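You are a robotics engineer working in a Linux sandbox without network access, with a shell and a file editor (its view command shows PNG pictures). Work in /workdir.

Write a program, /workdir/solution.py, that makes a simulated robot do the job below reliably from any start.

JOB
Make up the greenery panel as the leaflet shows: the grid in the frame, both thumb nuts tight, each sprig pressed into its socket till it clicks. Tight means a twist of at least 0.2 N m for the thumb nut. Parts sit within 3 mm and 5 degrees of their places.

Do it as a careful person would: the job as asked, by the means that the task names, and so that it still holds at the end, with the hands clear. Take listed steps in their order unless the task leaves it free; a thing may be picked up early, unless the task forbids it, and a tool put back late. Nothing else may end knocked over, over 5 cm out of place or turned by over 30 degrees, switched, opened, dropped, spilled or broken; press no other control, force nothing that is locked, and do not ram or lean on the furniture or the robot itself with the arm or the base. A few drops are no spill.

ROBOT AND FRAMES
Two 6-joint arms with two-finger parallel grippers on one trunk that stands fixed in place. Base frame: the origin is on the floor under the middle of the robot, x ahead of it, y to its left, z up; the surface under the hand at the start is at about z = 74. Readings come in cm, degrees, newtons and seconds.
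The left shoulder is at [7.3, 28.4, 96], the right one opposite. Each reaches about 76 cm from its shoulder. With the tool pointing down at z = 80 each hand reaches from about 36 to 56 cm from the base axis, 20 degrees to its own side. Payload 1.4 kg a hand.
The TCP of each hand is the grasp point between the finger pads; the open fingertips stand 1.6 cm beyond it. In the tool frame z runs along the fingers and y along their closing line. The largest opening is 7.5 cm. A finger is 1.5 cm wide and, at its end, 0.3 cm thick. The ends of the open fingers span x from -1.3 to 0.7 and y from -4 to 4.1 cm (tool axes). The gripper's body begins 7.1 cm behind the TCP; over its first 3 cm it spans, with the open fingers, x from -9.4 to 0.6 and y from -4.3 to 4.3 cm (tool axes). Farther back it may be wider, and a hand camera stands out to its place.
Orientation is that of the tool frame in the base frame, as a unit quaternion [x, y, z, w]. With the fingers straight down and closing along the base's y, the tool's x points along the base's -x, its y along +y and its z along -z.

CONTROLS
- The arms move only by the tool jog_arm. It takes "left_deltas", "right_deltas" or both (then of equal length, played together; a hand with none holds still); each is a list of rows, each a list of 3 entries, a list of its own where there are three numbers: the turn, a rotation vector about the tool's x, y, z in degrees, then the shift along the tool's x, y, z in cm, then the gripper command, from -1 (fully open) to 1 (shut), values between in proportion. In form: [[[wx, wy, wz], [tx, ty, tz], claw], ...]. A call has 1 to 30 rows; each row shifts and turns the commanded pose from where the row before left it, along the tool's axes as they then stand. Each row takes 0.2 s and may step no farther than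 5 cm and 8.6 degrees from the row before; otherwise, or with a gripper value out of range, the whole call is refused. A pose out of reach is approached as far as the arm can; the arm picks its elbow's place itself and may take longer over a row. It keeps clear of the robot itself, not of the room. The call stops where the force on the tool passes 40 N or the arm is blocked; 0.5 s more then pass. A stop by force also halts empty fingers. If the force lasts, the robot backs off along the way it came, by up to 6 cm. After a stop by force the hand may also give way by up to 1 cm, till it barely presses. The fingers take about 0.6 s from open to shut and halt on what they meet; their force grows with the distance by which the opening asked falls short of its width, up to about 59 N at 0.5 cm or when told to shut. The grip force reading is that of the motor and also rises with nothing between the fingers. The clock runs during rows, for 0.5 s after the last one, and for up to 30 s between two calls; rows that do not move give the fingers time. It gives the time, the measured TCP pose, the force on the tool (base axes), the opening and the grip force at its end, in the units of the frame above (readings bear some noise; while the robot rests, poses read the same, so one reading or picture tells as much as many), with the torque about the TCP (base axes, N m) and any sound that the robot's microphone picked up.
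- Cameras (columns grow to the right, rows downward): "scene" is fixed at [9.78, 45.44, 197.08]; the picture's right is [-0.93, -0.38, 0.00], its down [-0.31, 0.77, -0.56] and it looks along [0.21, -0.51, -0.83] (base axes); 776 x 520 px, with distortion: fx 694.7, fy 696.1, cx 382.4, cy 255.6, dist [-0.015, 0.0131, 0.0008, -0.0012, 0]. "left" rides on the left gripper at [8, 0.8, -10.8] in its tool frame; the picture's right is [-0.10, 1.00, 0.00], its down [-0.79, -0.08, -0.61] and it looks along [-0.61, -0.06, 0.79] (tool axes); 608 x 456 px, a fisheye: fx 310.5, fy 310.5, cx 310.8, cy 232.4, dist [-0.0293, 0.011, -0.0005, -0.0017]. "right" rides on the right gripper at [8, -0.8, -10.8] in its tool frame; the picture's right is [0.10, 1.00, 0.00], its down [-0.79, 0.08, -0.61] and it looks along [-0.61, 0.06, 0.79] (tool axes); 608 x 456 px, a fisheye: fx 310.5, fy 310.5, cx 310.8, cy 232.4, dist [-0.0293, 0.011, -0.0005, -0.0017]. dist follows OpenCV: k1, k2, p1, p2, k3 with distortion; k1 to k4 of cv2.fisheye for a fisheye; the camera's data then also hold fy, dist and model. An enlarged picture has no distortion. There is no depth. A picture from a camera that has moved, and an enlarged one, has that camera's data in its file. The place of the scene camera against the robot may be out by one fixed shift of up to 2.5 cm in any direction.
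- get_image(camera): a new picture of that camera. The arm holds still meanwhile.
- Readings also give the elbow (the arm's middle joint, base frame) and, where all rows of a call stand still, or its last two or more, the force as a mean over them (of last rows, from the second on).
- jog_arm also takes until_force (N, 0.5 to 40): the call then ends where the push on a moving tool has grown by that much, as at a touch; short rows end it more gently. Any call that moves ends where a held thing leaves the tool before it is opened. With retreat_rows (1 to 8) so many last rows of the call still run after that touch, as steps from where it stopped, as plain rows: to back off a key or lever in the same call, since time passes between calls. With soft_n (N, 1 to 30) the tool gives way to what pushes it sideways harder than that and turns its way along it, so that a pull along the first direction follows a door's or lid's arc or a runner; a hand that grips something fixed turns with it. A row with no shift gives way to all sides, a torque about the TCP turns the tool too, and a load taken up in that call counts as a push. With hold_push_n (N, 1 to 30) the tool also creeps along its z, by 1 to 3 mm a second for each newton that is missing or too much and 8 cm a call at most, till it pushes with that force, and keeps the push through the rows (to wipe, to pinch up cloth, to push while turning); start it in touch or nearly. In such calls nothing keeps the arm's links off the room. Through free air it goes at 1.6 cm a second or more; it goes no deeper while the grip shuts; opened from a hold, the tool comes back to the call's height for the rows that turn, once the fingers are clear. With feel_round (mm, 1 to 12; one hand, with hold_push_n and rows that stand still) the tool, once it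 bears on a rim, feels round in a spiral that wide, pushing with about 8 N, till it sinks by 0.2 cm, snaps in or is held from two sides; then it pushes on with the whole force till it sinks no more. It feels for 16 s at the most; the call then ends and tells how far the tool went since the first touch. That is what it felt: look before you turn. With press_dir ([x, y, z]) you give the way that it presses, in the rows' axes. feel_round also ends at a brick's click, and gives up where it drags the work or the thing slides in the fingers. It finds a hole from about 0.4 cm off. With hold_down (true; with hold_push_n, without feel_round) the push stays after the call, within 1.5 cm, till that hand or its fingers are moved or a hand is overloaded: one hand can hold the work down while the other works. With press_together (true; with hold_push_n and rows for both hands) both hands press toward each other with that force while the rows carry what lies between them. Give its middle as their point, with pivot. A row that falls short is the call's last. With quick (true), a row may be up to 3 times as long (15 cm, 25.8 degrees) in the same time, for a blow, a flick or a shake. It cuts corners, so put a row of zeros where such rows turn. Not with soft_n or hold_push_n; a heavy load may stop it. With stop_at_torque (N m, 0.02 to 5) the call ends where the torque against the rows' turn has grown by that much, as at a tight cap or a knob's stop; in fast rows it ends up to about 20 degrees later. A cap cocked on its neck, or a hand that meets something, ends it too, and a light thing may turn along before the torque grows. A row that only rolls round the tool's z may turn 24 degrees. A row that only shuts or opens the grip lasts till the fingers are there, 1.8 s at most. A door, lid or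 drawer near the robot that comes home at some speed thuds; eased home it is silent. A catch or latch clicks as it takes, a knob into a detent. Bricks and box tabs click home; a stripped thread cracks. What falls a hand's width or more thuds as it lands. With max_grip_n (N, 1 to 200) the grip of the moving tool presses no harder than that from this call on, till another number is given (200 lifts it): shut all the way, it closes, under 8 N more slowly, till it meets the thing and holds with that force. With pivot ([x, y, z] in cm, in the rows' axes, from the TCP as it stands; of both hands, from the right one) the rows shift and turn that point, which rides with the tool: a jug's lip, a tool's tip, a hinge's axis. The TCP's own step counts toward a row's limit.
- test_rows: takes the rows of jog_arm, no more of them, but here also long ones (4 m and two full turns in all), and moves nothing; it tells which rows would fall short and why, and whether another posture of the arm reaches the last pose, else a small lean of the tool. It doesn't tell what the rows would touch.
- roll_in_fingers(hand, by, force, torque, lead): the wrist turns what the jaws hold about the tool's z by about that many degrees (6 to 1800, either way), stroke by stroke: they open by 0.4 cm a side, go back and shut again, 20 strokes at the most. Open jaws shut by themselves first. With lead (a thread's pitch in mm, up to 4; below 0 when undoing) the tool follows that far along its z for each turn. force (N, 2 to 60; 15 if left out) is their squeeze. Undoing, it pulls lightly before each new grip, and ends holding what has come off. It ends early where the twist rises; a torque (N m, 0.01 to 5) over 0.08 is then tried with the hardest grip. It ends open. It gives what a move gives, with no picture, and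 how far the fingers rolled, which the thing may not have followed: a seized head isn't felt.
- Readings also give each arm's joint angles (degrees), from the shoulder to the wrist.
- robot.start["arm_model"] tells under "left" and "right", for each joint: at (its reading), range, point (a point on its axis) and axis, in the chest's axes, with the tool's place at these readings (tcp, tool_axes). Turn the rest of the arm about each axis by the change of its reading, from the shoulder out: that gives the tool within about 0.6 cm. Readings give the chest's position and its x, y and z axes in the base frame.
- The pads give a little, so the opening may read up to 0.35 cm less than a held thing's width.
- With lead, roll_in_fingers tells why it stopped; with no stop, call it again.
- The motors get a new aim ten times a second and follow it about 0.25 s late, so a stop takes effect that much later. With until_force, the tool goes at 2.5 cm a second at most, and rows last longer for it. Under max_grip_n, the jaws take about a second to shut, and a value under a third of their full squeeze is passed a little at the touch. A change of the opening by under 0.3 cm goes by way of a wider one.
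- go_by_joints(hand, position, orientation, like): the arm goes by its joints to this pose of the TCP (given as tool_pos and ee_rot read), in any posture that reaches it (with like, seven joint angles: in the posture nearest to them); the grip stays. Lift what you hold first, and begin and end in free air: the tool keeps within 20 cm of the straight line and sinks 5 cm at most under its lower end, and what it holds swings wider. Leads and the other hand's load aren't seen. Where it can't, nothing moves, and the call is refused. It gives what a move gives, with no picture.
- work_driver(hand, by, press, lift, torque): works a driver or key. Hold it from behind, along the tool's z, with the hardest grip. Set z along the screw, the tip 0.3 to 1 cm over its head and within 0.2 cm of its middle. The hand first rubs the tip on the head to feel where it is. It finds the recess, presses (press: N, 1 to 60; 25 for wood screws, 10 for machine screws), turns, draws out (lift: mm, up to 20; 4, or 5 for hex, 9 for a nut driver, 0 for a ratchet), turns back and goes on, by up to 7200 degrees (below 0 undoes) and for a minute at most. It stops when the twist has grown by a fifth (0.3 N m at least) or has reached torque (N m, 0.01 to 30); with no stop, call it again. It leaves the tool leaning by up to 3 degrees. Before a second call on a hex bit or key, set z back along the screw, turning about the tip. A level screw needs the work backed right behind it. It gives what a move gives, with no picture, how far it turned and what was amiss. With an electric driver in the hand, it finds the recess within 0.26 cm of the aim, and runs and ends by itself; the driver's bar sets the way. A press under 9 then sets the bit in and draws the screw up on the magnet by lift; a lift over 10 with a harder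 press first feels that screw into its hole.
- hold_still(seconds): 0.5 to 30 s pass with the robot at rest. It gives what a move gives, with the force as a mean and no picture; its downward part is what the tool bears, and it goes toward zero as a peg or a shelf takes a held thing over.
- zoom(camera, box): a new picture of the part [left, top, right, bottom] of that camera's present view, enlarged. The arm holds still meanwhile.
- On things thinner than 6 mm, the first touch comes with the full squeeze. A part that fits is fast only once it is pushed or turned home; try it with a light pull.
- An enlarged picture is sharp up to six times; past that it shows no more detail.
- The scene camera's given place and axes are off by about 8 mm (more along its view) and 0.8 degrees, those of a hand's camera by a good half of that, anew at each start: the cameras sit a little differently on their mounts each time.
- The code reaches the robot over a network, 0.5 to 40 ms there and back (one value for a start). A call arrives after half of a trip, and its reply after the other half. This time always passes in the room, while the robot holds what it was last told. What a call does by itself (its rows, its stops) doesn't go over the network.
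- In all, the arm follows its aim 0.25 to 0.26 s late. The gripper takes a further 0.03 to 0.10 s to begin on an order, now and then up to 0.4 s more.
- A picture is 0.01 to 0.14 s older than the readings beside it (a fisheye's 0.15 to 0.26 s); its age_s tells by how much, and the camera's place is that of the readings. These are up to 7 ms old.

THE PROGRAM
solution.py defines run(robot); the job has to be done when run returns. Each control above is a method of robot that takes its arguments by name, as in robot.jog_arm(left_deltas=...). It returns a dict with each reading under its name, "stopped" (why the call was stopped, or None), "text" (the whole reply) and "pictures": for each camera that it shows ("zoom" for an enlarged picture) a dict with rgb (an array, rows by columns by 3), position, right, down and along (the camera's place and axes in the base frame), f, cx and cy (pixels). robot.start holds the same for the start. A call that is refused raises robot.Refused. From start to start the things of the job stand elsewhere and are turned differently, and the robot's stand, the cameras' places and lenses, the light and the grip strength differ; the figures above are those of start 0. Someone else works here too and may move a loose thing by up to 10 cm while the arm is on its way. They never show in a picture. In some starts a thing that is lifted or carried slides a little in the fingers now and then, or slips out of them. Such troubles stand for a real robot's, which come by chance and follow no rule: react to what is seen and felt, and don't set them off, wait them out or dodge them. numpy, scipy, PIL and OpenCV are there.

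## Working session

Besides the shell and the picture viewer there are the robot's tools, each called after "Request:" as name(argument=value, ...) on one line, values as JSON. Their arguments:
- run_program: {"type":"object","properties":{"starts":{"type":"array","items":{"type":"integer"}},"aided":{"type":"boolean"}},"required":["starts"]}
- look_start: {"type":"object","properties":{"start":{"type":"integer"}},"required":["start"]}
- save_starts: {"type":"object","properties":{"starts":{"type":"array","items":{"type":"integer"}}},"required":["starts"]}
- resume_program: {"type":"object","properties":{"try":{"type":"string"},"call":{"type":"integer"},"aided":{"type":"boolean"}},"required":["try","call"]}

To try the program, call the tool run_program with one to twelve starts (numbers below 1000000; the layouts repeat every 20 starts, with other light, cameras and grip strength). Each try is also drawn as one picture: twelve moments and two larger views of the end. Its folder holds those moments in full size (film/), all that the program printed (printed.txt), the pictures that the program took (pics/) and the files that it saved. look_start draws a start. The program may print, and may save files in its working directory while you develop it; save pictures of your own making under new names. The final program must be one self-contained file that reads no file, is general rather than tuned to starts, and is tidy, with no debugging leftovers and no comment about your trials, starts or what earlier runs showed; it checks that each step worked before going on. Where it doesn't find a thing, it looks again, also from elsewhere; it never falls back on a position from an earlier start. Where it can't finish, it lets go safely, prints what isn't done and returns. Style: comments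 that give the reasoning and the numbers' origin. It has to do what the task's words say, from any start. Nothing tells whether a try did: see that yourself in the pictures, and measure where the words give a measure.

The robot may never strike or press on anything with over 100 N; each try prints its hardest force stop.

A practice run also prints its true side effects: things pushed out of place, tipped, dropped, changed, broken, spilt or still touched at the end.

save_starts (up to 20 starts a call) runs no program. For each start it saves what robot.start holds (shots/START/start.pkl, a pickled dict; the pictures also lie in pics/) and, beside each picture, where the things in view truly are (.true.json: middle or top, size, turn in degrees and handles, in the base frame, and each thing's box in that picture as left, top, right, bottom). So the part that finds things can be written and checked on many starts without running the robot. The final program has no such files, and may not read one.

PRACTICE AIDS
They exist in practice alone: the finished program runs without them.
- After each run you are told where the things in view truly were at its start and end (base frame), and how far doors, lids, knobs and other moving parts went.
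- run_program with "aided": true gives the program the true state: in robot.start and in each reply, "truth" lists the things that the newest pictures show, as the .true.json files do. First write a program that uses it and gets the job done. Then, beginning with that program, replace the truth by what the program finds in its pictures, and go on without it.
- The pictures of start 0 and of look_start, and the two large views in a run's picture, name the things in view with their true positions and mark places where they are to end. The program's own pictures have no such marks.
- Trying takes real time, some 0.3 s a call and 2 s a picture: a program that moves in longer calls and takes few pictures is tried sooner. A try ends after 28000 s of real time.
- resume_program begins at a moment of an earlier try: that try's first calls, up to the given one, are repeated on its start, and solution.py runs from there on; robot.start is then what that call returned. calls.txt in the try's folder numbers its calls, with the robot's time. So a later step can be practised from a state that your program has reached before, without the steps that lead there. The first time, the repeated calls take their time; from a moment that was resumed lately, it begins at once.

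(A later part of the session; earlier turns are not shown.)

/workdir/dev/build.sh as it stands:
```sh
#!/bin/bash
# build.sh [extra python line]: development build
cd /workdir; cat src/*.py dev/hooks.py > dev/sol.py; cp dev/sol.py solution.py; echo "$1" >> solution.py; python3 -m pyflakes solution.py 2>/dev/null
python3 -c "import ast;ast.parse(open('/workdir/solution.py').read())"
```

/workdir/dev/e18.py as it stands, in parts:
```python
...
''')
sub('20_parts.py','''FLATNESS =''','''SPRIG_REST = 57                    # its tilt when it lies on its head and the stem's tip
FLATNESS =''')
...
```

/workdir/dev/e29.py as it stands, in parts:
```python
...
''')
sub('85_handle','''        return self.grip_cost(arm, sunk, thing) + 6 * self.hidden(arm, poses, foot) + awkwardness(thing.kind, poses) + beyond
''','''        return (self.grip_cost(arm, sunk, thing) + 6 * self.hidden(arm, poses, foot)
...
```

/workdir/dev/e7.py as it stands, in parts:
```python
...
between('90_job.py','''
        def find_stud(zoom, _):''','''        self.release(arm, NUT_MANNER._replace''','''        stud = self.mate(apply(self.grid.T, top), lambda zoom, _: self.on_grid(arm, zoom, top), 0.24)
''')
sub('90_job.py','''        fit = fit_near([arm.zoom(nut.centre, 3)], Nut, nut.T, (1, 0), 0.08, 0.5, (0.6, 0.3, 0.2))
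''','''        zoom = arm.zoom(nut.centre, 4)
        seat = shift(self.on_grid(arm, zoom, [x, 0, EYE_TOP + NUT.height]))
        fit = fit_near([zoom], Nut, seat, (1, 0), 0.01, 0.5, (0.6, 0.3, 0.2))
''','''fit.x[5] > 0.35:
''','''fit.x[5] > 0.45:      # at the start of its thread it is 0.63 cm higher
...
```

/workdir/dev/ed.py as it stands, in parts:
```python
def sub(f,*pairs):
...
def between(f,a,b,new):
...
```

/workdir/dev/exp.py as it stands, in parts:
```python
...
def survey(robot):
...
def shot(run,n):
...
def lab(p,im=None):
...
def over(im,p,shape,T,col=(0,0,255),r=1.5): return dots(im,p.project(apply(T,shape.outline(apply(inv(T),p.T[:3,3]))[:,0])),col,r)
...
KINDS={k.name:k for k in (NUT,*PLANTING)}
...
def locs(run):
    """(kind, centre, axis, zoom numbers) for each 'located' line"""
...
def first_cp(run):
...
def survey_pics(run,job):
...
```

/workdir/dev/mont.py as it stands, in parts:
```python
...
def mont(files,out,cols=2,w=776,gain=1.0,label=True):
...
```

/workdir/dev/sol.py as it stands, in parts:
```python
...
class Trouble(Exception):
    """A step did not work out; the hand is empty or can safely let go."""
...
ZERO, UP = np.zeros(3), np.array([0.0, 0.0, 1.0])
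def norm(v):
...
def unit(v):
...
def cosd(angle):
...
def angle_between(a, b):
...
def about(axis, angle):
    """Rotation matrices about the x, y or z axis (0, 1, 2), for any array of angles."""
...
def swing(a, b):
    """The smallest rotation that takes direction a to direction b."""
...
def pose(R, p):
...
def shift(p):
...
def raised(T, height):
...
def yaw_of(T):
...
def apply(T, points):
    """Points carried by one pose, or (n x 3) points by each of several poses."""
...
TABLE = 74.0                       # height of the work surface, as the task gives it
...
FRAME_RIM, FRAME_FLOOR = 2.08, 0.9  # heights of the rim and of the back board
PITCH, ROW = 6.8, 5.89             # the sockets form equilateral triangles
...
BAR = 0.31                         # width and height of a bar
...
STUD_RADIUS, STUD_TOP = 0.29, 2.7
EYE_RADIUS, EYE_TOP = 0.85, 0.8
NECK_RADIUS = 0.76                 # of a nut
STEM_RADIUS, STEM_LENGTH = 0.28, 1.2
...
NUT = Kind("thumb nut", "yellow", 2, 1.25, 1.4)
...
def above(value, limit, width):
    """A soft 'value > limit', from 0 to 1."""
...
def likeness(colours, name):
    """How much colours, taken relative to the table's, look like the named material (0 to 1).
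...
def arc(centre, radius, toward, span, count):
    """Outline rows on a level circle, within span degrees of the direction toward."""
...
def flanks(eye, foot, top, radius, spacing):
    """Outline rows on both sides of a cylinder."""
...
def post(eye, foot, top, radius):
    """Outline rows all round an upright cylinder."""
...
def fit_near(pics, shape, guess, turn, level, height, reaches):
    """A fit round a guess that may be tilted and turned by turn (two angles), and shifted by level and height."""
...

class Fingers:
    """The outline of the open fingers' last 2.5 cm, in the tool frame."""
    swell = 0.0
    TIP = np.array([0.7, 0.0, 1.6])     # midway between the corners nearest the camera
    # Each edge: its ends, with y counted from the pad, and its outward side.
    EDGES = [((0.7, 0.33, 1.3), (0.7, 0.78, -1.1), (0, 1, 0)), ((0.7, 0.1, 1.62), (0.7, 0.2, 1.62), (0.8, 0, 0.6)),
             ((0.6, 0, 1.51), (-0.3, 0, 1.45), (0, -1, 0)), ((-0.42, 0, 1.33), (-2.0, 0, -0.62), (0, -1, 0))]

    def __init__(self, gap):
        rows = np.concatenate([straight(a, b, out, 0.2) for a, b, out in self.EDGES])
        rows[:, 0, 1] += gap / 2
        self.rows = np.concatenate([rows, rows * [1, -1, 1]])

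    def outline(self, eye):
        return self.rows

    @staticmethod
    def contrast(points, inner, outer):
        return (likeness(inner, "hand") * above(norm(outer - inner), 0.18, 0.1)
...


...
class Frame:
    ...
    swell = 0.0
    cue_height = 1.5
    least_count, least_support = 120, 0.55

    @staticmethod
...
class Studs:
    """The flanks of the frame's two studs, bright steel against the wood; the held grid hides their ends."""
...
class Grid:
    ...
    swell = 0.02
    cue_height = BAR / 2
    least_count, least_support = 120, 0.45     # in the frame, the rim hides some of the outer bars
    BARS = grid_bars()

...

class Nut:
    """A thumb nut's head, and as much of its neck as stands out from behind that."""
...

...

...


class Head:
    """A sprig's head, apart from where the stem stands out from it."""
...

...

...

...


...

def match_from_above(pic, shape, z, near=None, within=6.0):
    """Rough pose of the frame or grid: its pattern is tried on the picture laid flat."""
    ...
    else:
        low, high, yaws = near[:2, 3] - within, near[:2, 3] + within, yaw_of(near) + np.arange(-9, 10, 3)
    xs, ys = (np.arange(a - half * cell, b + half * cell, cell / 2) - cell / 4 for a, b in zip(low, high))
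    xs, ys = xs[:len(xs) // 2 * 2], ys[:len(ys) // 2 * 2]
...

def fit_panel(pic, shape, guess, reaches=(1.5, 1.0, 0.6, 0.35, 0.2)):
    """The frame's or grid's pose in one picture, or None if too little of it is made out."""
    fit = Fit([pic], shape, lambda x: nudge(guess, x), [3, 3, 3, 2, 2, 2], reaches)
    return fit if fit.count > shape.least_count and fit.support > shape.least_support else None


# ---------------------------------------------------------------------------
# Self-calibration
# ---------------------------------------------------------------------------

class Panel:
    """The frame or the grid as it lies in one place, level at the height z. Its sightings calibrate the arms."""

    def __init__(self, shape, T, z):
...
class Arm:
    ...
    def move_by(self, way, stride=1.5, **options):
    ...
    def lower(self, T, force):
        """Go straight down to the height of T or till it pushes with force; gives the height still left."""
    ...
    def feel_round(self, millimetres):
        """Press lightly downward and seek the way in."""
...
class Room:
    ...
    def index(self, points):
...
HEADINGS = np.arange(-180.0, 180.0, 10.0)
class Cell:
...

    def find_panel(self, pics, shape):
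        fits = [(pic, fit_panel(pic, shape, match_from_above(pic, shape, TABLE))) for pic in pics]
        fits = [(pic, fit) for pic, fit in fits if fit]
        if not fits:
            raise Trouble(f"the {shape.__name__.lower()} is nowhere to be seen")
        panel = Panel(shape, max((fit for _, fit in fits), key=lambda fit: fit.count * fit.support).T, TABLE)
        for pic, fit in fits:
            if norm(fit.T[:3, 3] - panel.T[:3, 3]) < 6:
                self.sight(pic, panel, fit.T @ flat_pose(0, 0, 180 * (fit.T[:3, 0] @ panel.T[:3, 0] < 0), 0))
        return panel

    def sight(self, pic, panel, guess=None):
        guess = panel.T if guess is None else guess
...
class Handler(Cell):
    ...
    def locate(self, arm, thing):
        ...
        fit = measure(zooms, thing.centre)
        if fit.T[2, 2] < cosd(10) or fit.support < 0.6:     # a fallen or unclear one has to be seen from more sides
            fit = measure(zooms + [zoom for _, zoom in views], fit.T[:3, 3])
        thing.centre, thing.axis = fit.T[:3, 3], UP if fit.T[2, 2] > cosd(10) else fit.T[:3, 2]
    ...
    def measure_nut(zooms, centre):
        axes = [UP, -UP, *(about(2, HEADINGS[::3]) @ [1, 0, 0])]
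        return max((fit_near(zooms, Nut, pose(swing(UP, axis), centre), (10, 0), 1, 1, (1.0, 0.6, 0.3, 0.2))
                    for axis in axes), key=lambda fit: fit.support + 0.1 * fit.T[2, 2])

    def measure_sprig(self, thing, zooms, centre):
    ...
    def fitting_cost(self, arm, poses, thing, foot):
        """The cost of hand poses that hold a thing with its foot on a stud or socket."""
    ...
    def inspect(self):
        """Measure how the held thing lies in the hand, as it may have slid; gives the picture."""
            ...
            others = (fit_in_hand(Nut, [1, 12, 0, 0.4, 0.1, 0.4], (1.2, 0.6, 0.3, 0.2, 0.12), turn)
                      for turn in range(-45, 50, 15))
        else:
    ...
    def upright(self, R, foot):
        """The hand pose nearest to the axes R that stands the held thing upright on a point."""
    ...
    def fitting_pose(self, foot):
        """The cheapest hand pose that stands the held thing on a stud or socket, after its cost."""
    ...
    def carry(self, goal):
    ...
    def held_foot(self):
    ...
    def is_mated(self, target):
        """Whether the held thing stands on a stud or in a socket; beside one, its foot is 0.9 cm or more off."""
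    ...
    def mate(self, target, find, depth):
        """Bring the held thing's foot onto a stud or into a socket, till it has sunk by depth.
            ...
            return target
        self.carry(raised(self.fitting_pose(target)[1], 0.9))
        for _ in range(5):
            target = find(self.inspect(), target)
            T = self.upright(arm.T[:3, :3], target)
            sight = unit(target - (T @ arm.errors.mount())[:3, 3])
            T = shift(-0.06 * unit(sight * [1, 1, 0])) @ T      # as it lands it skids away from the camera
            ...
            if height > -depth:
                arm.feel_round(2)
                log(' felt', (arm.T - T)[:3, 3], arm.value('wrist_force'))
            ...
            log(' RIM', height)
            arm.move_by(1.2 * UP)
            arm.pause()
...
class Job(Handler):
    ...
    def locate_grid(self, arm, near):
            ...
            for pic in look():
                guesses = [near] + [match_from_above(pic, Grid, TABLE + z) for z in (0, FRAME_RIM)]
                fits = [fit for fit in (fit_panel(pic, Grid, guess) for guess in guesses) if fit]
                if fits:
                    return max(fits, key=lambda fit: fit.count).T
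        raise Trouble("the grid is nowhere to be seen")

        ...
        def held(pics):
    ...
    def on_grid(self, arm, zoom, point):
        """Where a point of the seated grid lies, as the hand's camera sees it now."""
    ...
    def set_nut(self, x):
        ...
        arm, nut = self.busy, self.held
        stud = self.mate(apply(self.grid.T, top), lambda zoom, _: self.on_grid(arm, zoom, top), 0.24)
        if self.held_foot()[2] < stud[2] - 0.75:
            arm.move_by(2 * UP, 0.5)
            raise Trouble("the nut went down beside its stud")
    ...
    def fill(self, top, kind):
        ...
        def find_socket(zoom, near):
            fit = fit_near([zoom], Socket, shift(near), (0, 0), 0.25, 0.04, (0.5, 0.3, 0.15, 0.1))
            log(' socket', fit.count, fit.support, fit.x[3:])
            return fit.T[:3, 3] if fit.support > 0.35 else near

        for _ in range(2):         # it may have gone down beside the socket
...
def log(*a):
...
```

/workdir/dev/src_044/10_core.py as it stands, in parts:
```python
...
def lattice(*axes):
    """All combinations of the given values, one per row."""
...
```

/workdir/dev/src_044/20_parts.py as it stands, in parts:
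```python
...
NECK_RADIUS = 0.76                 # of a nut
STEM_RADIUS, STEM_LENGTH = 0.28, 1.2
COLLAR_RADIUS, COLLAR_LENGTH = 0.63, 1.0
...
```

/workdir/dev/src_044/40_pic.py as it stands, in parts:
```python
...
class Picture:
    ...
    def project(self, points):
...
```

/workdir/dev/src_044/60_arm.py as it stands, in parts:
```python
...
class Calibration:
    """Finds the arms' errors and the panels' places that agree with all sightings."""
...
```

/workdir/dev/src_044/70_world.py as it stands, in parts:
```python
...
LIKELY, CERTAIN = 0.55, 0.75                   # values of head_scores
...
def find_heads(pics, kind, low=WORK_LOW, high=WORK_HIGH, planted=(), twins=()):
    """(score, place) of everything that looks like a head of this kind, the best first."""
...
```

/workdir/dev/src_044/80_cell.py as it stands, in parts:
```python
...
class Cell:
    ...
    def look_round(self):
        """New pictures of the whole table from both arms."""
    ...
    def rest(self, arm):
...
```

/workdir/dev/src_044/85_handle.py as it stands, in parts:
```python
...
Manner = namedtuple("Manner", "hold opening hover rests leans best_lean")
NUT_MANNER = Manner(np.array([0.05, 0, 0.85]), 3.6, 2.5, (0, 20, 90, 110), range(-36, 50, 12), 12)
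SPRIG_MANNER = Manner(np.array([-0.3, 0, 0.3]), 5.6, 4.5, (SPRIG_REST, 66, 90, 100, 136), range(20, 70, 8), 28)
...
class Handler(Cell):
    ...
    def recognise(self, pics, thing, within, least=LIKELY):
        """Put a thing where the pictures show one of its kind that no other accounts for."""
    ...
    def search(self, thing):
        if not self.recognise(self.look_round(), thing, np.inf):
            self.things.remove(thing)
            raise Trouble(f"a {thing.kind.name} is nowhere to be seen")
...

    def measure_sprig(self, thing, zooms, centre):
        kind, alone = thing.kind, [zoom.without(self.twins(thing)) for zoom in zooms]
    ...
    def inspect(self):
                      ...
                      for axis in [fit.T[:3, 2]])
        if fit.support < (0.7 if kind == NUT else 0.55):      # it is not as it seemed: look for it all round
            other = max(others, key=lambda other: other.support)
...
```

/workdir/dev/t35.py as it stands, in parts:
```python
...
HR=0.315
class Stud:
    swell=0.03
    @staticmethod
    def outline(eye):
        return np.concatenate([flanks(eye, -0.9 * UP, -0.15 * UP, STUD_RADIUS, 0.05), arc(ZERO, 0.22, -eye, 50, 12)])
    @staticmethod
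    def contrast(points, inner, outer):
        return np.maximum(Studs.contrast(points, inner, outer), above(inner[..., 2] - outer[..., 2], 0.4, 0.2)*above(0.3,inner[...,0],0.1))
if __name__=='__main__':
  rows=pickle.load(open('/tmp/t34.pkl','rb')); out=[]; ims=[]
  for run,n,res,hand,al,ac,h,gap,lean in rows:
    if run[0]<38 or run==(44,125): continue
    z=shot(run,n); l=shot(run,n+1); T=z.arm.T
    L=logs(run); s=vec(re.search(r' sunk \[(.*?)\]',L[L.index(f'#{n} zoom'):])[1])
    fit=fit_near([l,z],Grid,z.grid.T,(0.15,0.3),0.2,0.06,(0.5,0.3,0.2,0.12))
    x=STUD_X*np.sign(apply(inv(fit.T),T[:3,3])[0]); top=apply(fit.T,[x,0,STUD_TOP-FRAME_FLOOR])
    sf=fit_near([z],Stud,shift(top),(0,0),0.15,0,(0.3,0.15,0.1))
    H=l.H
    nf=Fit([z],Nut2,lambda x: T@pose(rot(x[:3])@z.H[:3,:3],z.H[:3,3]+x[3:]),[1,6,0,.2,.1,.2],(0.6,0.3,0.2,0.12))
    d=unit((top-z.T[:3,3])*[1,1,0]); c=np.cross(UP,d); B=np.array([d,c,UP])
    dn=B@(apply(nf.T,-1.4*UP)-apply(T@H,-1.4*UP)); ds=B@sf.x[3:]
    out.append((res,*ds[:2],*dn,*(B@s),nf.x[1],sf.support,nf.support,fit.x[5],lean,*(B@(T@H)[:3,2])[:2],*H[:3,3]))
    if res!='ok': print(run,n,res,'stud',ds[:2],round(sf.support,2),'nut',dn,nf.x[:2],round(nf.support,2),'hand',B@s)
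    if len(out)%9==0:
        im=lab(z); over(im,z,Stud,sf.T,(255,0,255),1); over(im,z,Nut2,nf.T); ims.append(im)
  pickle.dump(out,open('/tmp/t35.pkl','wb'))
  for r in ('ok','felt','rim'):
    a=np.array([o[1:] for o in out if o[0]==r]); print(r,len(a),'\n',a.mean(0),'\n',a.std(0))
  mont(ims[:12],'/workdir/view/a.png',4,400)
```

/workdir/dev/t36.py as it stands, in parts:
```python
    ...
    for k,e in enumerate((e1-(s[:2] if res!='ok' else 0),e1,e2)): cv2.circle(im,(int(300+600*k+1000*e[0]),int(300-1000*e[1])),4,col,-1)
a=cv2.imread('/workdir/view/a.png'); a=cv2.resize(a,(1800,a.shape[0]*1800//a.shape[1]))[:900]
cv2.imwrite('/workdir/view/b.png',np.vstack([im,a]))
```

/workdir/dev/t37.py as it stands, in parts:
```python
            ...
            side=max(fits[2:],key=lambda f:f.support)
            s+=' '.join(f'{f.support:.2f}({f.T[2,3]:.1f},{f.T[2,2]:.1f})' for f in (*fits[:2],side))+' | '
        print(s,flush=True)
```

```bash
cd /workdir/dev; cat ed.py; cat > e30.py <<'E'
from ed import *
sub('20_parts','NECK_RADIUS = 0.76                 # of a nut','NECK_RADIUS, BORE_RADIUS = 0.76, 0.315     # of a nut')
between('50_fit','class Nut:','class Head:','''class Stud:
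    """One stud, about the middle of its chamfered end, as far as it stands out of the grid's dark eye."""
    swell = 0.03

    @staticmethod
    def outline(eye):
        return np.concatenate([flanks(eye, -0.9 * UP, -0.15 * UP, STUD_RADIUS, 0.05), arc(ZERO, 0.15, -eye, 50, 12)])

    @staticmethod
    def contrast(points, inner, outer):
        on_eye = above(inner[..., 2] - outer[..., 2], 0.4, 0.2) * above(0.3, inner[..., 0], 0.1)
        return np.maximum(Studs.contrast(points, inner, outer), on_eye) * (1 - likeness(outer, NUT.colour))


class Nut:
    """A thumb nut's head, as much of its neck as stands out from behind that, and its bore's nearer end.

    From above, only the bore tells which way up it is.
    """
    swell = 0.01

    @staticmethod
    def outline(eye):
        neck = post(eye, -NUT.height * UP, -0.6 * UP, NECK_RADIUS)
        sight = neck[:, None, 0] + np.linspace(-3, 3, 40)[:, None] * unit(eye)
        on_head = ((norm(sight[..., :2]) < 1.3) & (np.abs(sight[..., 2]) < 0.7)).any(1)
        end = (0.6 if eye[2] > 0 else -NUT.height) * UP
        bore = arc(end, BORE_RADIUS, eye, 170, 18 * (abs(unit(eye - end)[2]) > 0.3))
        return np.concatenate([post(eye, -0.595 * UP, 0.595 * UP, 1.267), neck[~on_head], bore])

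    @staticmethod
    def contrast(points, inner, outer):
        return np.where(norm(points[:, None, :2]) < 0.5,
                        above(norm(outer - inner), 0.2, 0.1) * likeness(outer, NUT.colour),
                        above(outer[..., 1] - inner[..., 1], 0.25, 0.2) * above(inner[..., 0], 0.05, 0.1))


''')
sub('50_fit','''    cue_height = 1.5
''','''    cue_height, repeats = 1.5, ()
''','''    cue_height = BAR / 2
''','''    cue_height, repeats = BAR / 2, about(2, np.arange(0, 360, 60)) @ [PITCH, 0, 0]
''','def match_from_above(pic, shape, z, near=None, within=6.0):','def match_from_above(pic, shape, z, near=None):',
'''    else:
        low, high, yaws = near[:2, 3] - within, near[:2, 3] + within, yaw_of(near) + np.arange(-9, 10, 3)''',
'''    else:                          # before they are calibrated, the two arms may disagree by 8 cm
        low, high, yaws = near[:2, 3] - 9, near[:2, 3] + 9, yaw_of(near) + np.arange(-9, 10, 3)''',
'''    return fit if fit.count > shape.least_count and fit.support > shape.least_support else None
''','''    return fit if fit.count > shape.least_count and fit.support > shape.least_support else None


def seek_panel(pic, shape, guesses):
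    """The best fit from rough guesses. The grid's lattice repeats: one pitch off, it still has a support of 0.55."""
    fits = [fit_panel(pic, shape, guess) for guess in guesses]
    if not any(fit and fit.support > 0.62 for fit in fits):
        fits += [fit_panel(pic, shape, fit.T @ shift(step)) for fit in fits if fit for step in shape.repeats]
    return max(filter(None, fits), key=lambda fit: fit.count * fit.support, default=None)
''')
between('80_cell','    def find_panel(','    def sight(','''    def find_panel(self, pics, shape):
        fits = list(filter(None, (seek_panel(pic, shape, [match_from_above(pic, shape, TABLE)]) for pic in pics)))
        if not fits:
            raise Trouble(f"the {shape.__name__.lower()} is nowhere to be seen")
        panel = Panel(shape, max(fits, key=lambda fit: fit.count * fit.support).T, TABLE)
        for pic in pics:
            fit = seek_panel(pic, shape, [match_from_above(pic, shape, TABLE, panel.T)])
            if fit:
                self.sight(pic, panel, fit.T)
        return panel

''')
sub('90_job','''                guesses = [near] + [match_from_above(pic, Grid, TABLE + z) for z in (0, FRAME_RIM)]
                fits = [fit for fit in (fit_panel(pic, Grid, guess) for guess in guesses) if fit]
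                if fits:
                    return max(fits, key=lambda fit: fit.count).T
''','''                fit = seek_panel(pic, Grid, [near] + [match_from_above(pic, Grid, TABLE + z) for z in (0, FRAME_RIM)])
                if fit:
                    return fit.T
''','''        stud = self.mate(apply(self.grid.T, top), lambda zoom, _: self.on_grid(arm, zoom, top), 0.24)
        if self.held_foot()[2] < stud[2] - 0.75:
''','''
        def find_stud(zoom, _):
            return pinpoint(zoom, Stud, self.on_grid(arm, zoom, top), 0.15, (0.3, 0.15, 0.1))

        stud = self.mate(apply(self.grid.T, top), find_stud, 0.24)
        if not self.is_mated(stud) or self.held_foot()[2] < stud[2] - 0.75:
''','''            fit = fit_near([zoom], Socket, shift(near), (0, 0), 0.25, 0.04, (0.5, 0.3, 0.15, 0.1))
            log(' socket', fit.count, fit.support, fit.x[3:])
            return fit.T[:3, 3] if fit.support > 0.35 else near
''','''            return pinpoint(zoom, Socket, near, 0.25, (0.5, 0.3, 0.15, 0.1))
''')
sub('50_fit','''class Fingers:
''','''def pinpoint(pic, shape, near, level, reaches):
    """Where an upright thing of known height stands; near, if the picture does not show it."""
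    fit = fit_near([pic], shape, shift(near), (0, 0), level, 0.04, reaches)
    log(' ' + shape.__name__.lower(), fit.count, fit.support, fit.x[3:])
    return fit.T[:3, 3] if fit.support > 0.35 else near


class Fingers:
''')
sub('85_handle','''        if fit.T[2, 2] < cosd(10) or fit.support < 0.6:     # a fallen or unclear one has to be seen from more sides
''','''        # A fallen or unclear one has to be seen from more sides.
        if fit.T[2, 2] < cosd(10) or fit.support < (0.72 if thing.kind == NUT else 0.6):
''','''        axes = [UP, -UP, *(about(2, HEADINGS[::3]) @ [1, 0, 0])]
        return max((fit_near(zooms, Nut, pose(swing(UP, axis), centre), (10, 0), 1, 1, (1.0, 0.6, 0.3, 0.2))
                    for axis in axes), key=lambda fit: fit.support + 0.1 * fit.T[2, 2])
''','''        """The best fit of a nut that stands, lies on its head, or lies on its side."""
        fits = (fit_near(zooms, Nut, pose(swing(UP, axis), centre), (0, 0), 1, 1, (1.0, 0.6))
                for axis in [UP, -UP, *(about(2, HEADINGS[::2]) @ [1, 0, 0])])
        return max((fit_near(zooms, Nut, fit.T, (10, 0), 1, 1, (0.4, 0.3, 0.2)) for fit in fits),
                   key=lambda fit: fit.support + 0.03 * fit.T[2, 2])
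''','for turn in range(-45, 50, 15))','for turn in range(-180, 180, 15))',
'''        self.carry(raised(self.fitting_pose(target)[1], 0.9))
        for _ in range(5):
            target = find(self.inspect(), target)
            T = self.upright(arm.T[:3, :3], target)
''','''        self.carry(raised(self.fitting_pose(target)[1], 1))
        for width in (2, 3, 4, 3, 4):
            target = find(self.inspect(), target)
            T = self.upright(arm.T[:3, :3], target)
            if self.fitting_cost(arm, T[None], self.held, target)[0] > 20:
                raise Trouble(f"the {self.held.kind.name} has turned in the fingers")
''','arm.feel_round(2)','arm.feel_round(width)','arm.move_by(1.2 * UP)','arm.move_by(1.6 * UP)')
E
python3 e30.py; ./build.sh; cat > t39.py <<'E'
from exp import *
import time
def cases(run,n):
    for kind,c,axis,zs in locs(run):
        if n in zs: return c,zs[zs.index(n):]
for run,n in [((44,125),460),((44,125),215),((44,125),303),((40,91),108),((43,111),110),((39,70),112),((36,58),214),((36,58),481),((36,38),128),((37,30),171),((37,30),338),((38,76),181),((41,99),239),((37,26),179),((37,33),155)]:
    c,zs=cases(run,n); zooms=[shot(run,k) for k in zs]; t=time.time()
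    c0=np.array([round(c[0]*2)/2,round(c[1]*2)/2,75.4 if c[2]<75.85 else 76.3 if c[2]<77 else 77.5])
    f=Job.measure_nut(zooms[:2],c0); print(run,n,f'{f.support:.2f}',f.T[:3,3],f.T[:3,2],round(time.time()-t,1))
import sol
sol.log=lambda *a:None
for n in (125,231,235,441,475,478,550,553):
    z=shot((44,125),n); J=Job.__new__(Job); J.busy=z.arm; J.held=z.held; J.held.kind=NUT; J.in_hand=z.H.copy(); z.arm.zoom=lambda *a:z
    sup=[]; sol.log=lambda *a:sup.append((a[0],a[1],round(a[2],2)))
    J.inspect(); print(n,sup[0],sup[-1],angle_between(J.in_hand[:3,2],z.H[:3,2]),J.in_hand[:3,3]-z.H[:3,3])
E
python3 t39.py
```

```text
def sub(f,*pairs):
    s=open('/workdir/src/'+f.removesuffix('.py')+'.py').read()
    for a,b in zip(pairs[::2],pairs[1::2]):
        assert a in s,(f,a); s=s.replace(a,b)
    open('/workdir/src/'+f.removesuffix('.py')+'.py','w').write(s)
def between(f,a,b,new):
    s=open('/workdir/src/'+f.removesuffix('.py')+'.py').read(); i=s.index(a); j=s.index(b,i) if b else len(s)
    open('/workdir/src/'+f.removesuffix('.py')+'.py','w').write(s[:i]+new+s[j:])
(44, 125) 460 0.55 [32.67  8.44 75.23] [ 0.13 -0.02  0.99] 0.7
(44, 125) 215 0.76 [26.17 -4.37 74.53] [ 0.01  0.02 -1.  ] 0.6
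(44, 125) 303 0.73 [29.06 11.73 75.37] [-0.05 -0.05  1.  ] 0.6
(40, 91) 108 0.71 [ 25.49 -14.21  75.43] [0.05 0.01 1.  ] 0.6
(43, 111) 110 0.78 [ 25.58 -14.32  75.33] [0.04 0.   1.  ] 0.6
(39, 70) 112 0.71 [30.42  1.38 75.27] [ 0.01 -0.02  1.  ] 0.6
(36, 58) 214 0.63 [ 31.07 -18.09  75.24] [-0.25 -0.96  0.14] 0.6
(36, 58) 481 0.62 [ 31.07 -18.16  75.3 ] [-0.27 -0.96  0.09] 0.6
(36, 38) 128 0.49 [ 41.26 -11.6   76.18] [0.02 0.98 0.21] 0.7
(37, 30) 171 0.68 [50.79 -0.03 75.65] [-0.14  0.21 -0.97] 0.6
(37, 30) 338 0.63 [46.27 26.6  75.15] [-0.9  -0.27  0.33] 0.6
(38, 76) 181 0.71 [52.71  8.62 75.95] [ 0.89 -0.46 -0.04] 0.6
(41, 99) 239 0.76 [ 56.25 -17.64  75.17] [-0.03  0.03  1.  ] 0.6
(37, 26) 179 0.72 [35.23 -9.75 77.65] [0.06 0.05 1.  ] 0.6
(37, 33) 155 0.76 [ 43.75 -11.88  77.8 ] [ 0.01 -0.01  1.  ] 0.6
125 (' inhand', 53, 0.95) (' inhand', 53, 0.95) 0.7987676883713387 [ 0.02  0.02 -0.03]
231 (' inhand', 28, 0.64) (' OTHER', 39, 0.89) 179.3859118709876 [-0.06  0.02  0.06]
235 (' inhand', 23, 0.52) (' OTHER', 40, 0.89) 178.58134420777543 [-0.03 -0.    0.04]
441 (' inhand', 46, 0.77) (' inhand', 46, 0.77) 0.6757582101014583 [ 0.09 -0.01 -0.06]
475 (' inhand', 30, 0.58) (' OTHER', 39, 0.93) 62.45288429705578 [-0.11  0.02 -0.02]
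478 (' inhand', 22, 0.42) (' OTHER', 51, 0.88) 140.3224424076072 [ 0.04 -0.05  0.28]
550 (' inhand', 28, 0.5) (' OTHER', 53, 0.85) 176.84071012310653 [0.04 0.01 0.1 ]
553 (' inhand', 27, 0.53) (' OTHER', 53, 0.88) 172.88274228389767 [-0.03 -0.02 -0.01]
```

```bash
cd /workdir/dev; cat > t40.py <<'E'
from exp import *
def cases(run,n):
    for kind,c,axis,zs in locs(run):
        if n in zs: return c,zs[zs.index(n):]
ims=[]
for run,n in [((44,125),460),((44,125),215),((44,125),303),((40,91),108),((43,111),110),((39,70),112),((36,58),214),((36,58),481),((36,38),128),((37,30),171),((37,30),338),((38,76),181),((41,99),239),((41,95),107),((44,125),599)]:
    c,zs=cases(run,n); zooms=[shot(run,k) for k in zs[:2]]
    c0=np.array([round(c[0]*2)/2,round(c[1]*2)/2,75.4 if c[2]<75.85 else 76.3 if c[2]<77 else 77.5])
    fits = [fit_near(zooms, Nut, pose(swing(UP, axis), c0), (0, 0), 1, 1, (1.0, 0.6)) for axis in [UP, -UP, *(about(2, HEADINGS[::2]) @ [1, 0, 0])]]
    fits=[fit_near(zooms, Nut, fit.T, (10, 0), 1, 1, (0.5, 0.4, 0.3)) for fit in fits]
    each=[[fit_near([z],Nut,f.T,(2,0),0.15,0.15,(0.4,0.2,0.2)) for z in zooms] for f in fits]
    s=np.array([np.mean([f.support for f in e]) for e in each]); k=s.argmax()
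    print(run,n,s[:2],s[2:].max().round(2),fits[k].T[:3,3],fits[k].T[:3,2],[f.x[3:] for f in each[k]])
    if len(ims)<12:
      for z,f in zip(zooms,each[k]):
        im=lab(z); over(im,z,Nut,fits[k].T,(0,255,0),1); over(im,z,Nut,f.T,r=1); u,v=z.project(f.T[:3,3]).astype(int); r=im.shape[0]//5; ims.append(im[max(v-r,0):v+r,max(u-r,0):u+r])
mont(ims,'/workdir/view/a.png',6,280)
E
python3 t40.py
```

```text
(44, 125) 460 [0.64 0.6 ] 0.72 [32.6   8.51 75.09] [-0.77  0.59  0.23] [array([-0.01, -0.06,  0.02]), array([0.03, 0.04, 0.  ])]
(44, 125) 215 [0.61 0.9 ] 0.63 [26.17 -4.37 74.53] [-0.    0.01 -1.  ] [array([0.04, 0.05, 0.03]), array([-0.03, -0.05, -0.  ])]
(44, 125) 303 [0.92 0.52] 0.55 [29.08 11.73 75.38] [-0.05 -0.04  1.  ] [array([-0.06, -0.02,  0.02]), array([0.08, 0.01, 0.02])]
(40, 91) 108 [0.97 0.73] 0.59 [ 25.49 -14.22  75.44] [0.05 0.01 1.  ] [array([-0.05,  0.  ,  0.01]), array([ 0.09, -0.04,  0.05])]
(43, 111) 110 [0.98 0.75] 0.58 [ 25.59 -14.33  75.34] [0.04 0.01 1.  ] [array([-0.05,  0.01,  0.01]), array([ 0.07, -0.02,  0.06])]
(39, 70) 112 [0.96 0.62] 0.55 [30.43  1.38 75.28] [ 0.01 -0.03  1.  ] [array([ 0.06, -0.07,  0.09]), array([-0.  ,  0.05, -0.01])]
(36, 58) 214 [0.31 0.34] 0.7 [ 31.03 -18.13  75.28] [-0.4  -0.92  0.05] [array([-0.01, -0.01,  0.01]), array([ 0.04,  0.07, -0.02])]
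(36, 58) 481 [0.36 0.4 ] 0.66 [ 31.07 -18.17  75.3 ] [-0.27 -0.96  0.09] [array([0.  , 0.01, 0.01]), array([-0.02, -0.03, -0.01])]
(36, 38) 128 [0.33 0.45] 0.64 [ 41.24 -11.6   76.17] [-0.01  0.97  0.23] [array([0.03, 0.03, 0.02]), array([-0.05, -0.06, -0.06])]
(37, 30) 171 [0.43 0.75] 0.52 [50.79 -0.07 75.62] [-0.14  0.21 -0.97] [array([ 0.02, -0.11,  0.02]), array([0.  , 0.06, 0.03])]
(37, 30) 338 [0.4  0.39] 0.84 [46.27 26.61 75.16] [-0.89 -0.27  0.37] [array([-0.09,  0.01, -0.02]), array([ 0.04, -0.01,  0.04])]
(38, 76) 181 [0.38 0.45] 0.66 [52.71  8.59 75.94] [ 0.86 -0.51 -0.05] [array([-0.05,  0.03, -0.03]), array([ 0.02, -0.02,  0.  ])]
(41, 99) 239 [0.92 0.63] 0.56 [ 56.25 -17.64  75.17] [-0.03  0.04  1.  ] [array([ 0.03, -0.03,  0.01]), array([-0.04,  0.09,  0.03])]
(41, 95) 107 [0.95 0.79] 0.58 [ 23.32 -31.62  75.6 ] [0.01 0.02 1.  ] [array([-0.03,  0.02, -0.  ]), array([ 0.03, -0.02,  0.01])]
(44, 125) 599 [0.72 0.95] 0.58 [35.97  8.87 74.64] [ 0.    0.01 -1.  ] [array([-0.04, -0.01, -0.01]), array([0.03, 0.  , 0.02])]
```

View /workdir/view/a.png

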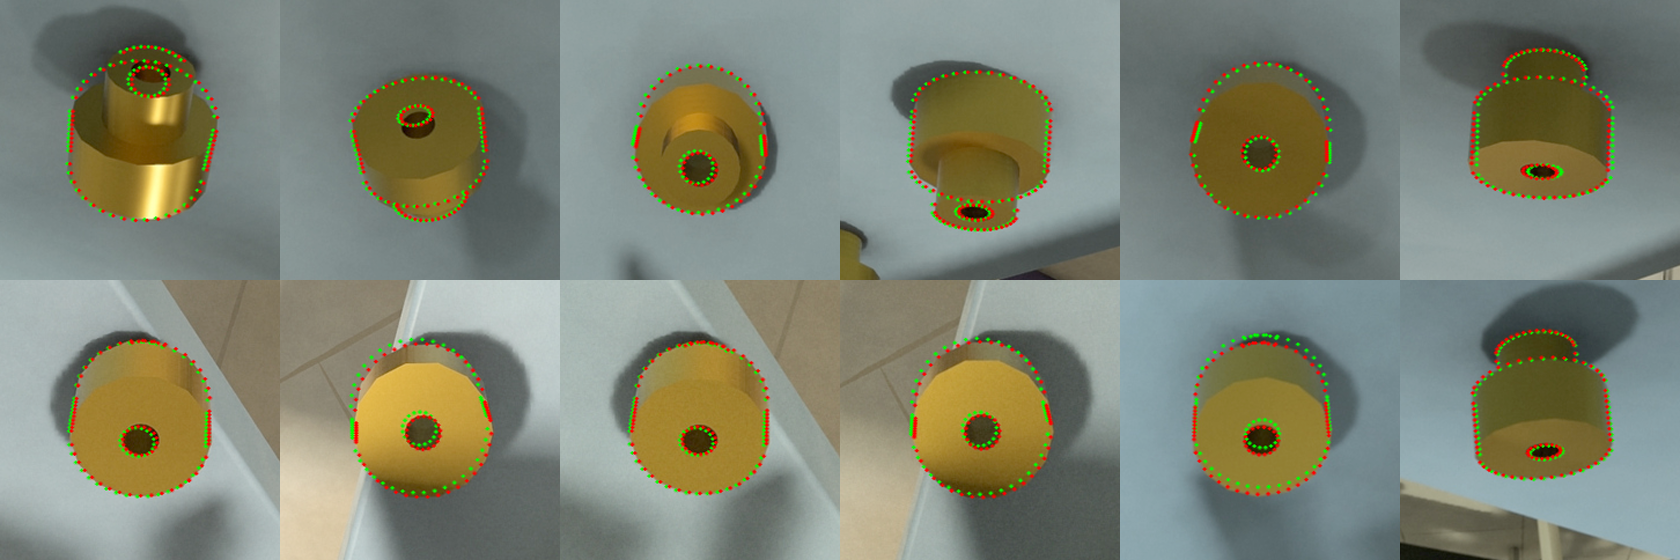

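```bash
cd /workdir/dev; cat > e31.py <<'E'
from ed import *
between('85_handle','''        """The best fit of a nut that stands''','    def measure_sprig','''        """The best fit of a nut in any of the ways in which it can rest."""
        fits = []
        for tilt, heading in [(0, 0), (180, 0), *lattice([NUT_REST, 90], HEADINGS[::3])]:
            fit = fit_near(zooms, Nut, pose(about(2, heading) @ about(1, tilt), centre), (0, 0), 1, 1, (1.0, 0.6))
            fit = fit_near(zooms, Nut, fit.T, (10, 0), 1, 1, (0.5, 0.4, 0.3))
            # The views disagree by up to 0.15 cm, so each of them judges it by itself.
            verdicts = [fit_near([zoom], Nut, fit.T, (2, 0), 0.15, 0.15, (0.4, 0.2, 0.2)).support for zoom in zooms]
            fit.support = np.mean(verdicts)
            fits.append(fit)
        return max(fits, key=lambda fit: fit.support + 0.02 * fit.T[2, 2])

''')
sub('85_handle','(0.72 if thing.kind == NUT else 0.6)','(0.8 if thing.kind == NUT else 0.6)','(0, 20, 90, 110)','(0, 20, NUT_REST, 90, 110)',
 'if fit.support < (0.7 if kind == NUT else 0.55):','if fit.support < (0.75 if kind == NUT else 0.55):')
sub('20_parts','STEM_RADIUS, STEM_LENGTH =','NUT_REST = 58                      # its tilt when it lies on the rims of its head and its neck\nSTEM_RADIUS, STEM_LENGTH =')
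E
python3 e31.py; ./build.sh; python3 t39.py; cat > t41.py <<'E'
from exp import *
import sys,time,sol
sol.log_heads=lambda p:None
part=int(sys.argv[1])
runs=[(44,123),(42,103),(43,111),(43,115),(44,125),(44,126),(44,120),(41,98),(41,96),(40,83),(42,91),(44,121),(38,74),(38,77),(41,97),(41,99),(44,122),(43,112),(43,113),(43,110)]
for run in runs[part::2]:
    job=first_cp(run); pics=survey_pics(run,job); old={a.hand:len(s) for a,s in job.calibration.sightings.items()}; n0=len(job.things)
    for a in job.arms: a.errors.values=a.errors.values*0
    job.tour=lambda arm:[p for p in pics if p.arm is arm]; job.arms[0].q=pics[0].q if pics[0].arm is job.arms[0] else job.arms[0].q
    t=time.time(); first=[]
    solve=Calibration.solve
    def s2(c): first.append({a.hand:len(s) for a,s in c.sightings.items()}); solve(c)
    Calibration.solve=s2; job.survey(); Calibration.solve=solve
    print(run,old,first,n0,len(job.things),'min score',min(s for k in KINDS.values() for s,_ in find_heads(pics,k)[:k.count]).round(2),round(time.time()-t),flush=True)
E
OMP_NUM_THREADS=1 timeout 550 python3 t41.py 0 > /tmp/a0 2>&1 & OMP_NUM_THREADS=1 timeout 550 python3 t41.py 1 > /tmp/a1 2>&1; wait; cat /tmp/a0 /tmp/a1
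```

```text
(44, 125) 460 0.94 [32.65  8.5  75.21] [-0.65  0.58  0.48] 1.2
(44, 125) 215 0.91 [26.17 -4.37 74.53] [-0.    0.01 -1.  ] 1.3
(44, 125) 303 0.92 [29.08 11.73 75.38] [-0.05 -0.04  1.  ] 1.2
(40, 91) 108 0.97 [ 25.49 -14.22  75.44] [0.05 0.01 1.  ] 1.2
(43, 111) 110 0.98 [ 25.59 -14.33  75.34] [0.04 0.01 1.  ] 1.2
(39, 70) 112 0.96 [30.43  1.38 75.28] [ 0.01 -0.03  1.  ] 1.2
(36, 58) 214 0.91 [ 31.01 -18.14  75.32] [-0.46 -0.77  0.44] 1.1
(36, 58) 481 0.94 [ 31.02 -18.24  75.29] [-0.47 -0.76  0.45] 1.1
(36, 38) 128 0.70 [ 41.22 -11.62  76.24] [-0.06  0.91  0.4 ] 1.1
(37, 30) 171 0.77 [50.79 -0.08 75.61] [-0.14  0.2  -0.97] 1.1
(37, 30) 338 0.86 [46.27 26.61 75.19] [-0.82 -0.31  0.49] 1.1
(38, 76) 181 0.61 [52.7   8.61 75.95] [ 0.87 -0.48 -0.05] 1.2
(41, 99) 239 0.92 [ 56.25 -17.64  75.17] [-0.03  0.04  1.  ] 1.1
(37, 26) 179 0.86 [35.22 -9.76 77.66] [0.05 0.06 1.  ] 1.1
(37, 33) 155 0.82 [ 43.75 -11.88  77.8 ] [ 0.   -0.01  1.  ] 1.1
125 (' inhand', 53, 0.95) (' inhand', 53, 0.95) 0.7987676883713387 [ 0.02  0.02 -0.03]
231 (' inhand', 28, 0.64) (' OTHER', 39, 0.89) 179.3859118709876 [-0.06  0.02  0.06]
235 (' inhand', 23, 0.52) (' OTHER', 40, 0.89) 178.58134420777543 [-0.03 -0.    0.04]
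441 (' inhand', 46, 0.77) (' inhand', 46, 0.77) 0.6757582101014583 [ 0.09 -0.01 -0.06]
475 (' inhand', 30, 0.58) (' OTHER', 39, 0.93) 62.45288429705578 [-0.11  0.02 -0.02]
478 (' inhand', 22, 0.42) (' OTHER', 51, 0.88) 140.3224424076072 [ 0.04 -0.05  0.28]
550 (' inhand', 28, 0.5) (' OTHER', 53, 0.85) 176.84071012310653 [0.04 0.01 0.1 ]
553 (' inhand', 27, 0.53) (' OTHER', 53, 0.88) 172.88274228389767 [-0.03 -0.02 -0.01]
(44, 123) {'left': 1, 'right': 10} [{'left': 5, 'right': 10}, {'left': 8, 'right': 10}] 12 13 min score 0.79 15
(43, 111) {'left': 9, 'right': 11} [{'left': 8, 'right': 10}, {'left': 9, 'right': 11}] 13 13 min score 0.78 14
(44, 125) {'left': 9, 'right': 9} [{'left': 9, 'right': 8}, {'left': 9, 'right': 8}] 13 13 min score 0.89 15
(44, 120) {'left': 7, 'right': 9} [{'left': 7, 'right': 8}, {'left': 7, 'right': 9}] 13 13 min score 0.83 15
(41, 96) {'left': 9, 'right': 6} [{'left': 9, 'right': 6}, {'left': 9, 'right': 7}] 13 13 min score 0.81 16
(42, 91) {'left': 7, 'right': 11} [{'left': 8, 'right': 11}, {'left': 8, 'right': 11}] 13 13 min score 0.76 15
(38, 74) {'left': 9, 'right': 7} [{'left': 9, 'right': 5}, {'left': 9, 'right': 6}] 13 13 min score 0.79 16
(41, 97) {'left': 9, 'right': 9} [{'left': 8, 'right': 7}, {'left': 9, 'right': 8}] 13 13 min score 0.92 15
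(44, 122) {'left': 7, 'right': 8} [{'left': 7, 'right': 8}, {'left': 7, 'right': 8}] 13 13 min score 0.9 14
(43, 113) {'left': 9, 'right': 9} [{'left': 8, 'right': 9}, {'left': 9, 'right': 9}] 13 13 min score 0.91 14
(42, 103) {'left': 8, 'right': 10} [{'left': 6, 'right': 10}, {'left': 8, 'right': 10}] 13 13 min score 0.78 14
(43, 115) {'left': 7, 'right': 10} [{'left': 5, 'right': 8}, {'left': 7, 'right': 10}] 13 13 min score 0.81 15
(44, 126) {'left': 9, 'right': 9} [{'left': 8, 'right': 9}, {'left': 9, 'right': 9}] 13 13 min score 0.9 14
(41, 98) {'left': 9, 'right': 10} [{'left': 7, 'right': 8}, {'left': 10, 'right': 10}] 13 13 min score 0.88 15
(40, 83) {'left': 8, 'right': 10} [{'left': 5, 'right': 10}, {'left': 8, 'right': 10}] 13 13 min score 0.79 16
(44, 121) {'left': 8, 'right': 10} [{'left': 6, 'right': 10}, {'left': 8, 'right': 10}] 13 13 min score 0.83 16
(38, 77) {'left': 9, 'right': 9} [{'left': 8, 'right': 8}, {'left': 9, 'right': 9}] 13 13 min score 0.93 16
(41, 99) {'left': 8, 'right': 3} [{'left': 8, 'right': 3}, {'left': 8, 'right': 3}] 13 13 min score 0.6 15
(43, 112) {'left': 9, 'right': 11} [{'left': 7, 'right': 10}, {'left': 9, 'right': 11}] 13 13 min score 0.87 14
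(43, 110) {'left': 9, 'right': 7} [{'left': 9, 'right': 7}, {'left': 9, 'right': 7}] 13 13 min score 0.89 14
```

```bash
cd /workdir/dev; cat > e32.py <<'E'
from ed import *
sub('85_handle','''        if not self.recognise(self.look_round(), thing, np.inf):
''','''        """Look for a thing all over the table. Where the two cameras disagree, one of them has to be sure."""
        pics = self.look_round()
        witnesses = [(pics, LIKELY)] + [([pic for pic in pics if pic.arm is arm], CERTAIN) for arm in self.arms]
        if not any(self.recognise(some, thing, np.inf, least) for some, least in witnesses):
''')
E
python3 e32.py; ./build.sh "STEP_CALLS=900
if START>=130: drops({START:{N1:0.25+0.1*(START%4),N2:0.7+0.1*(START%4)}})
elif START!=125: SKIP=('sprig',)"
```

```text
(no output)
```

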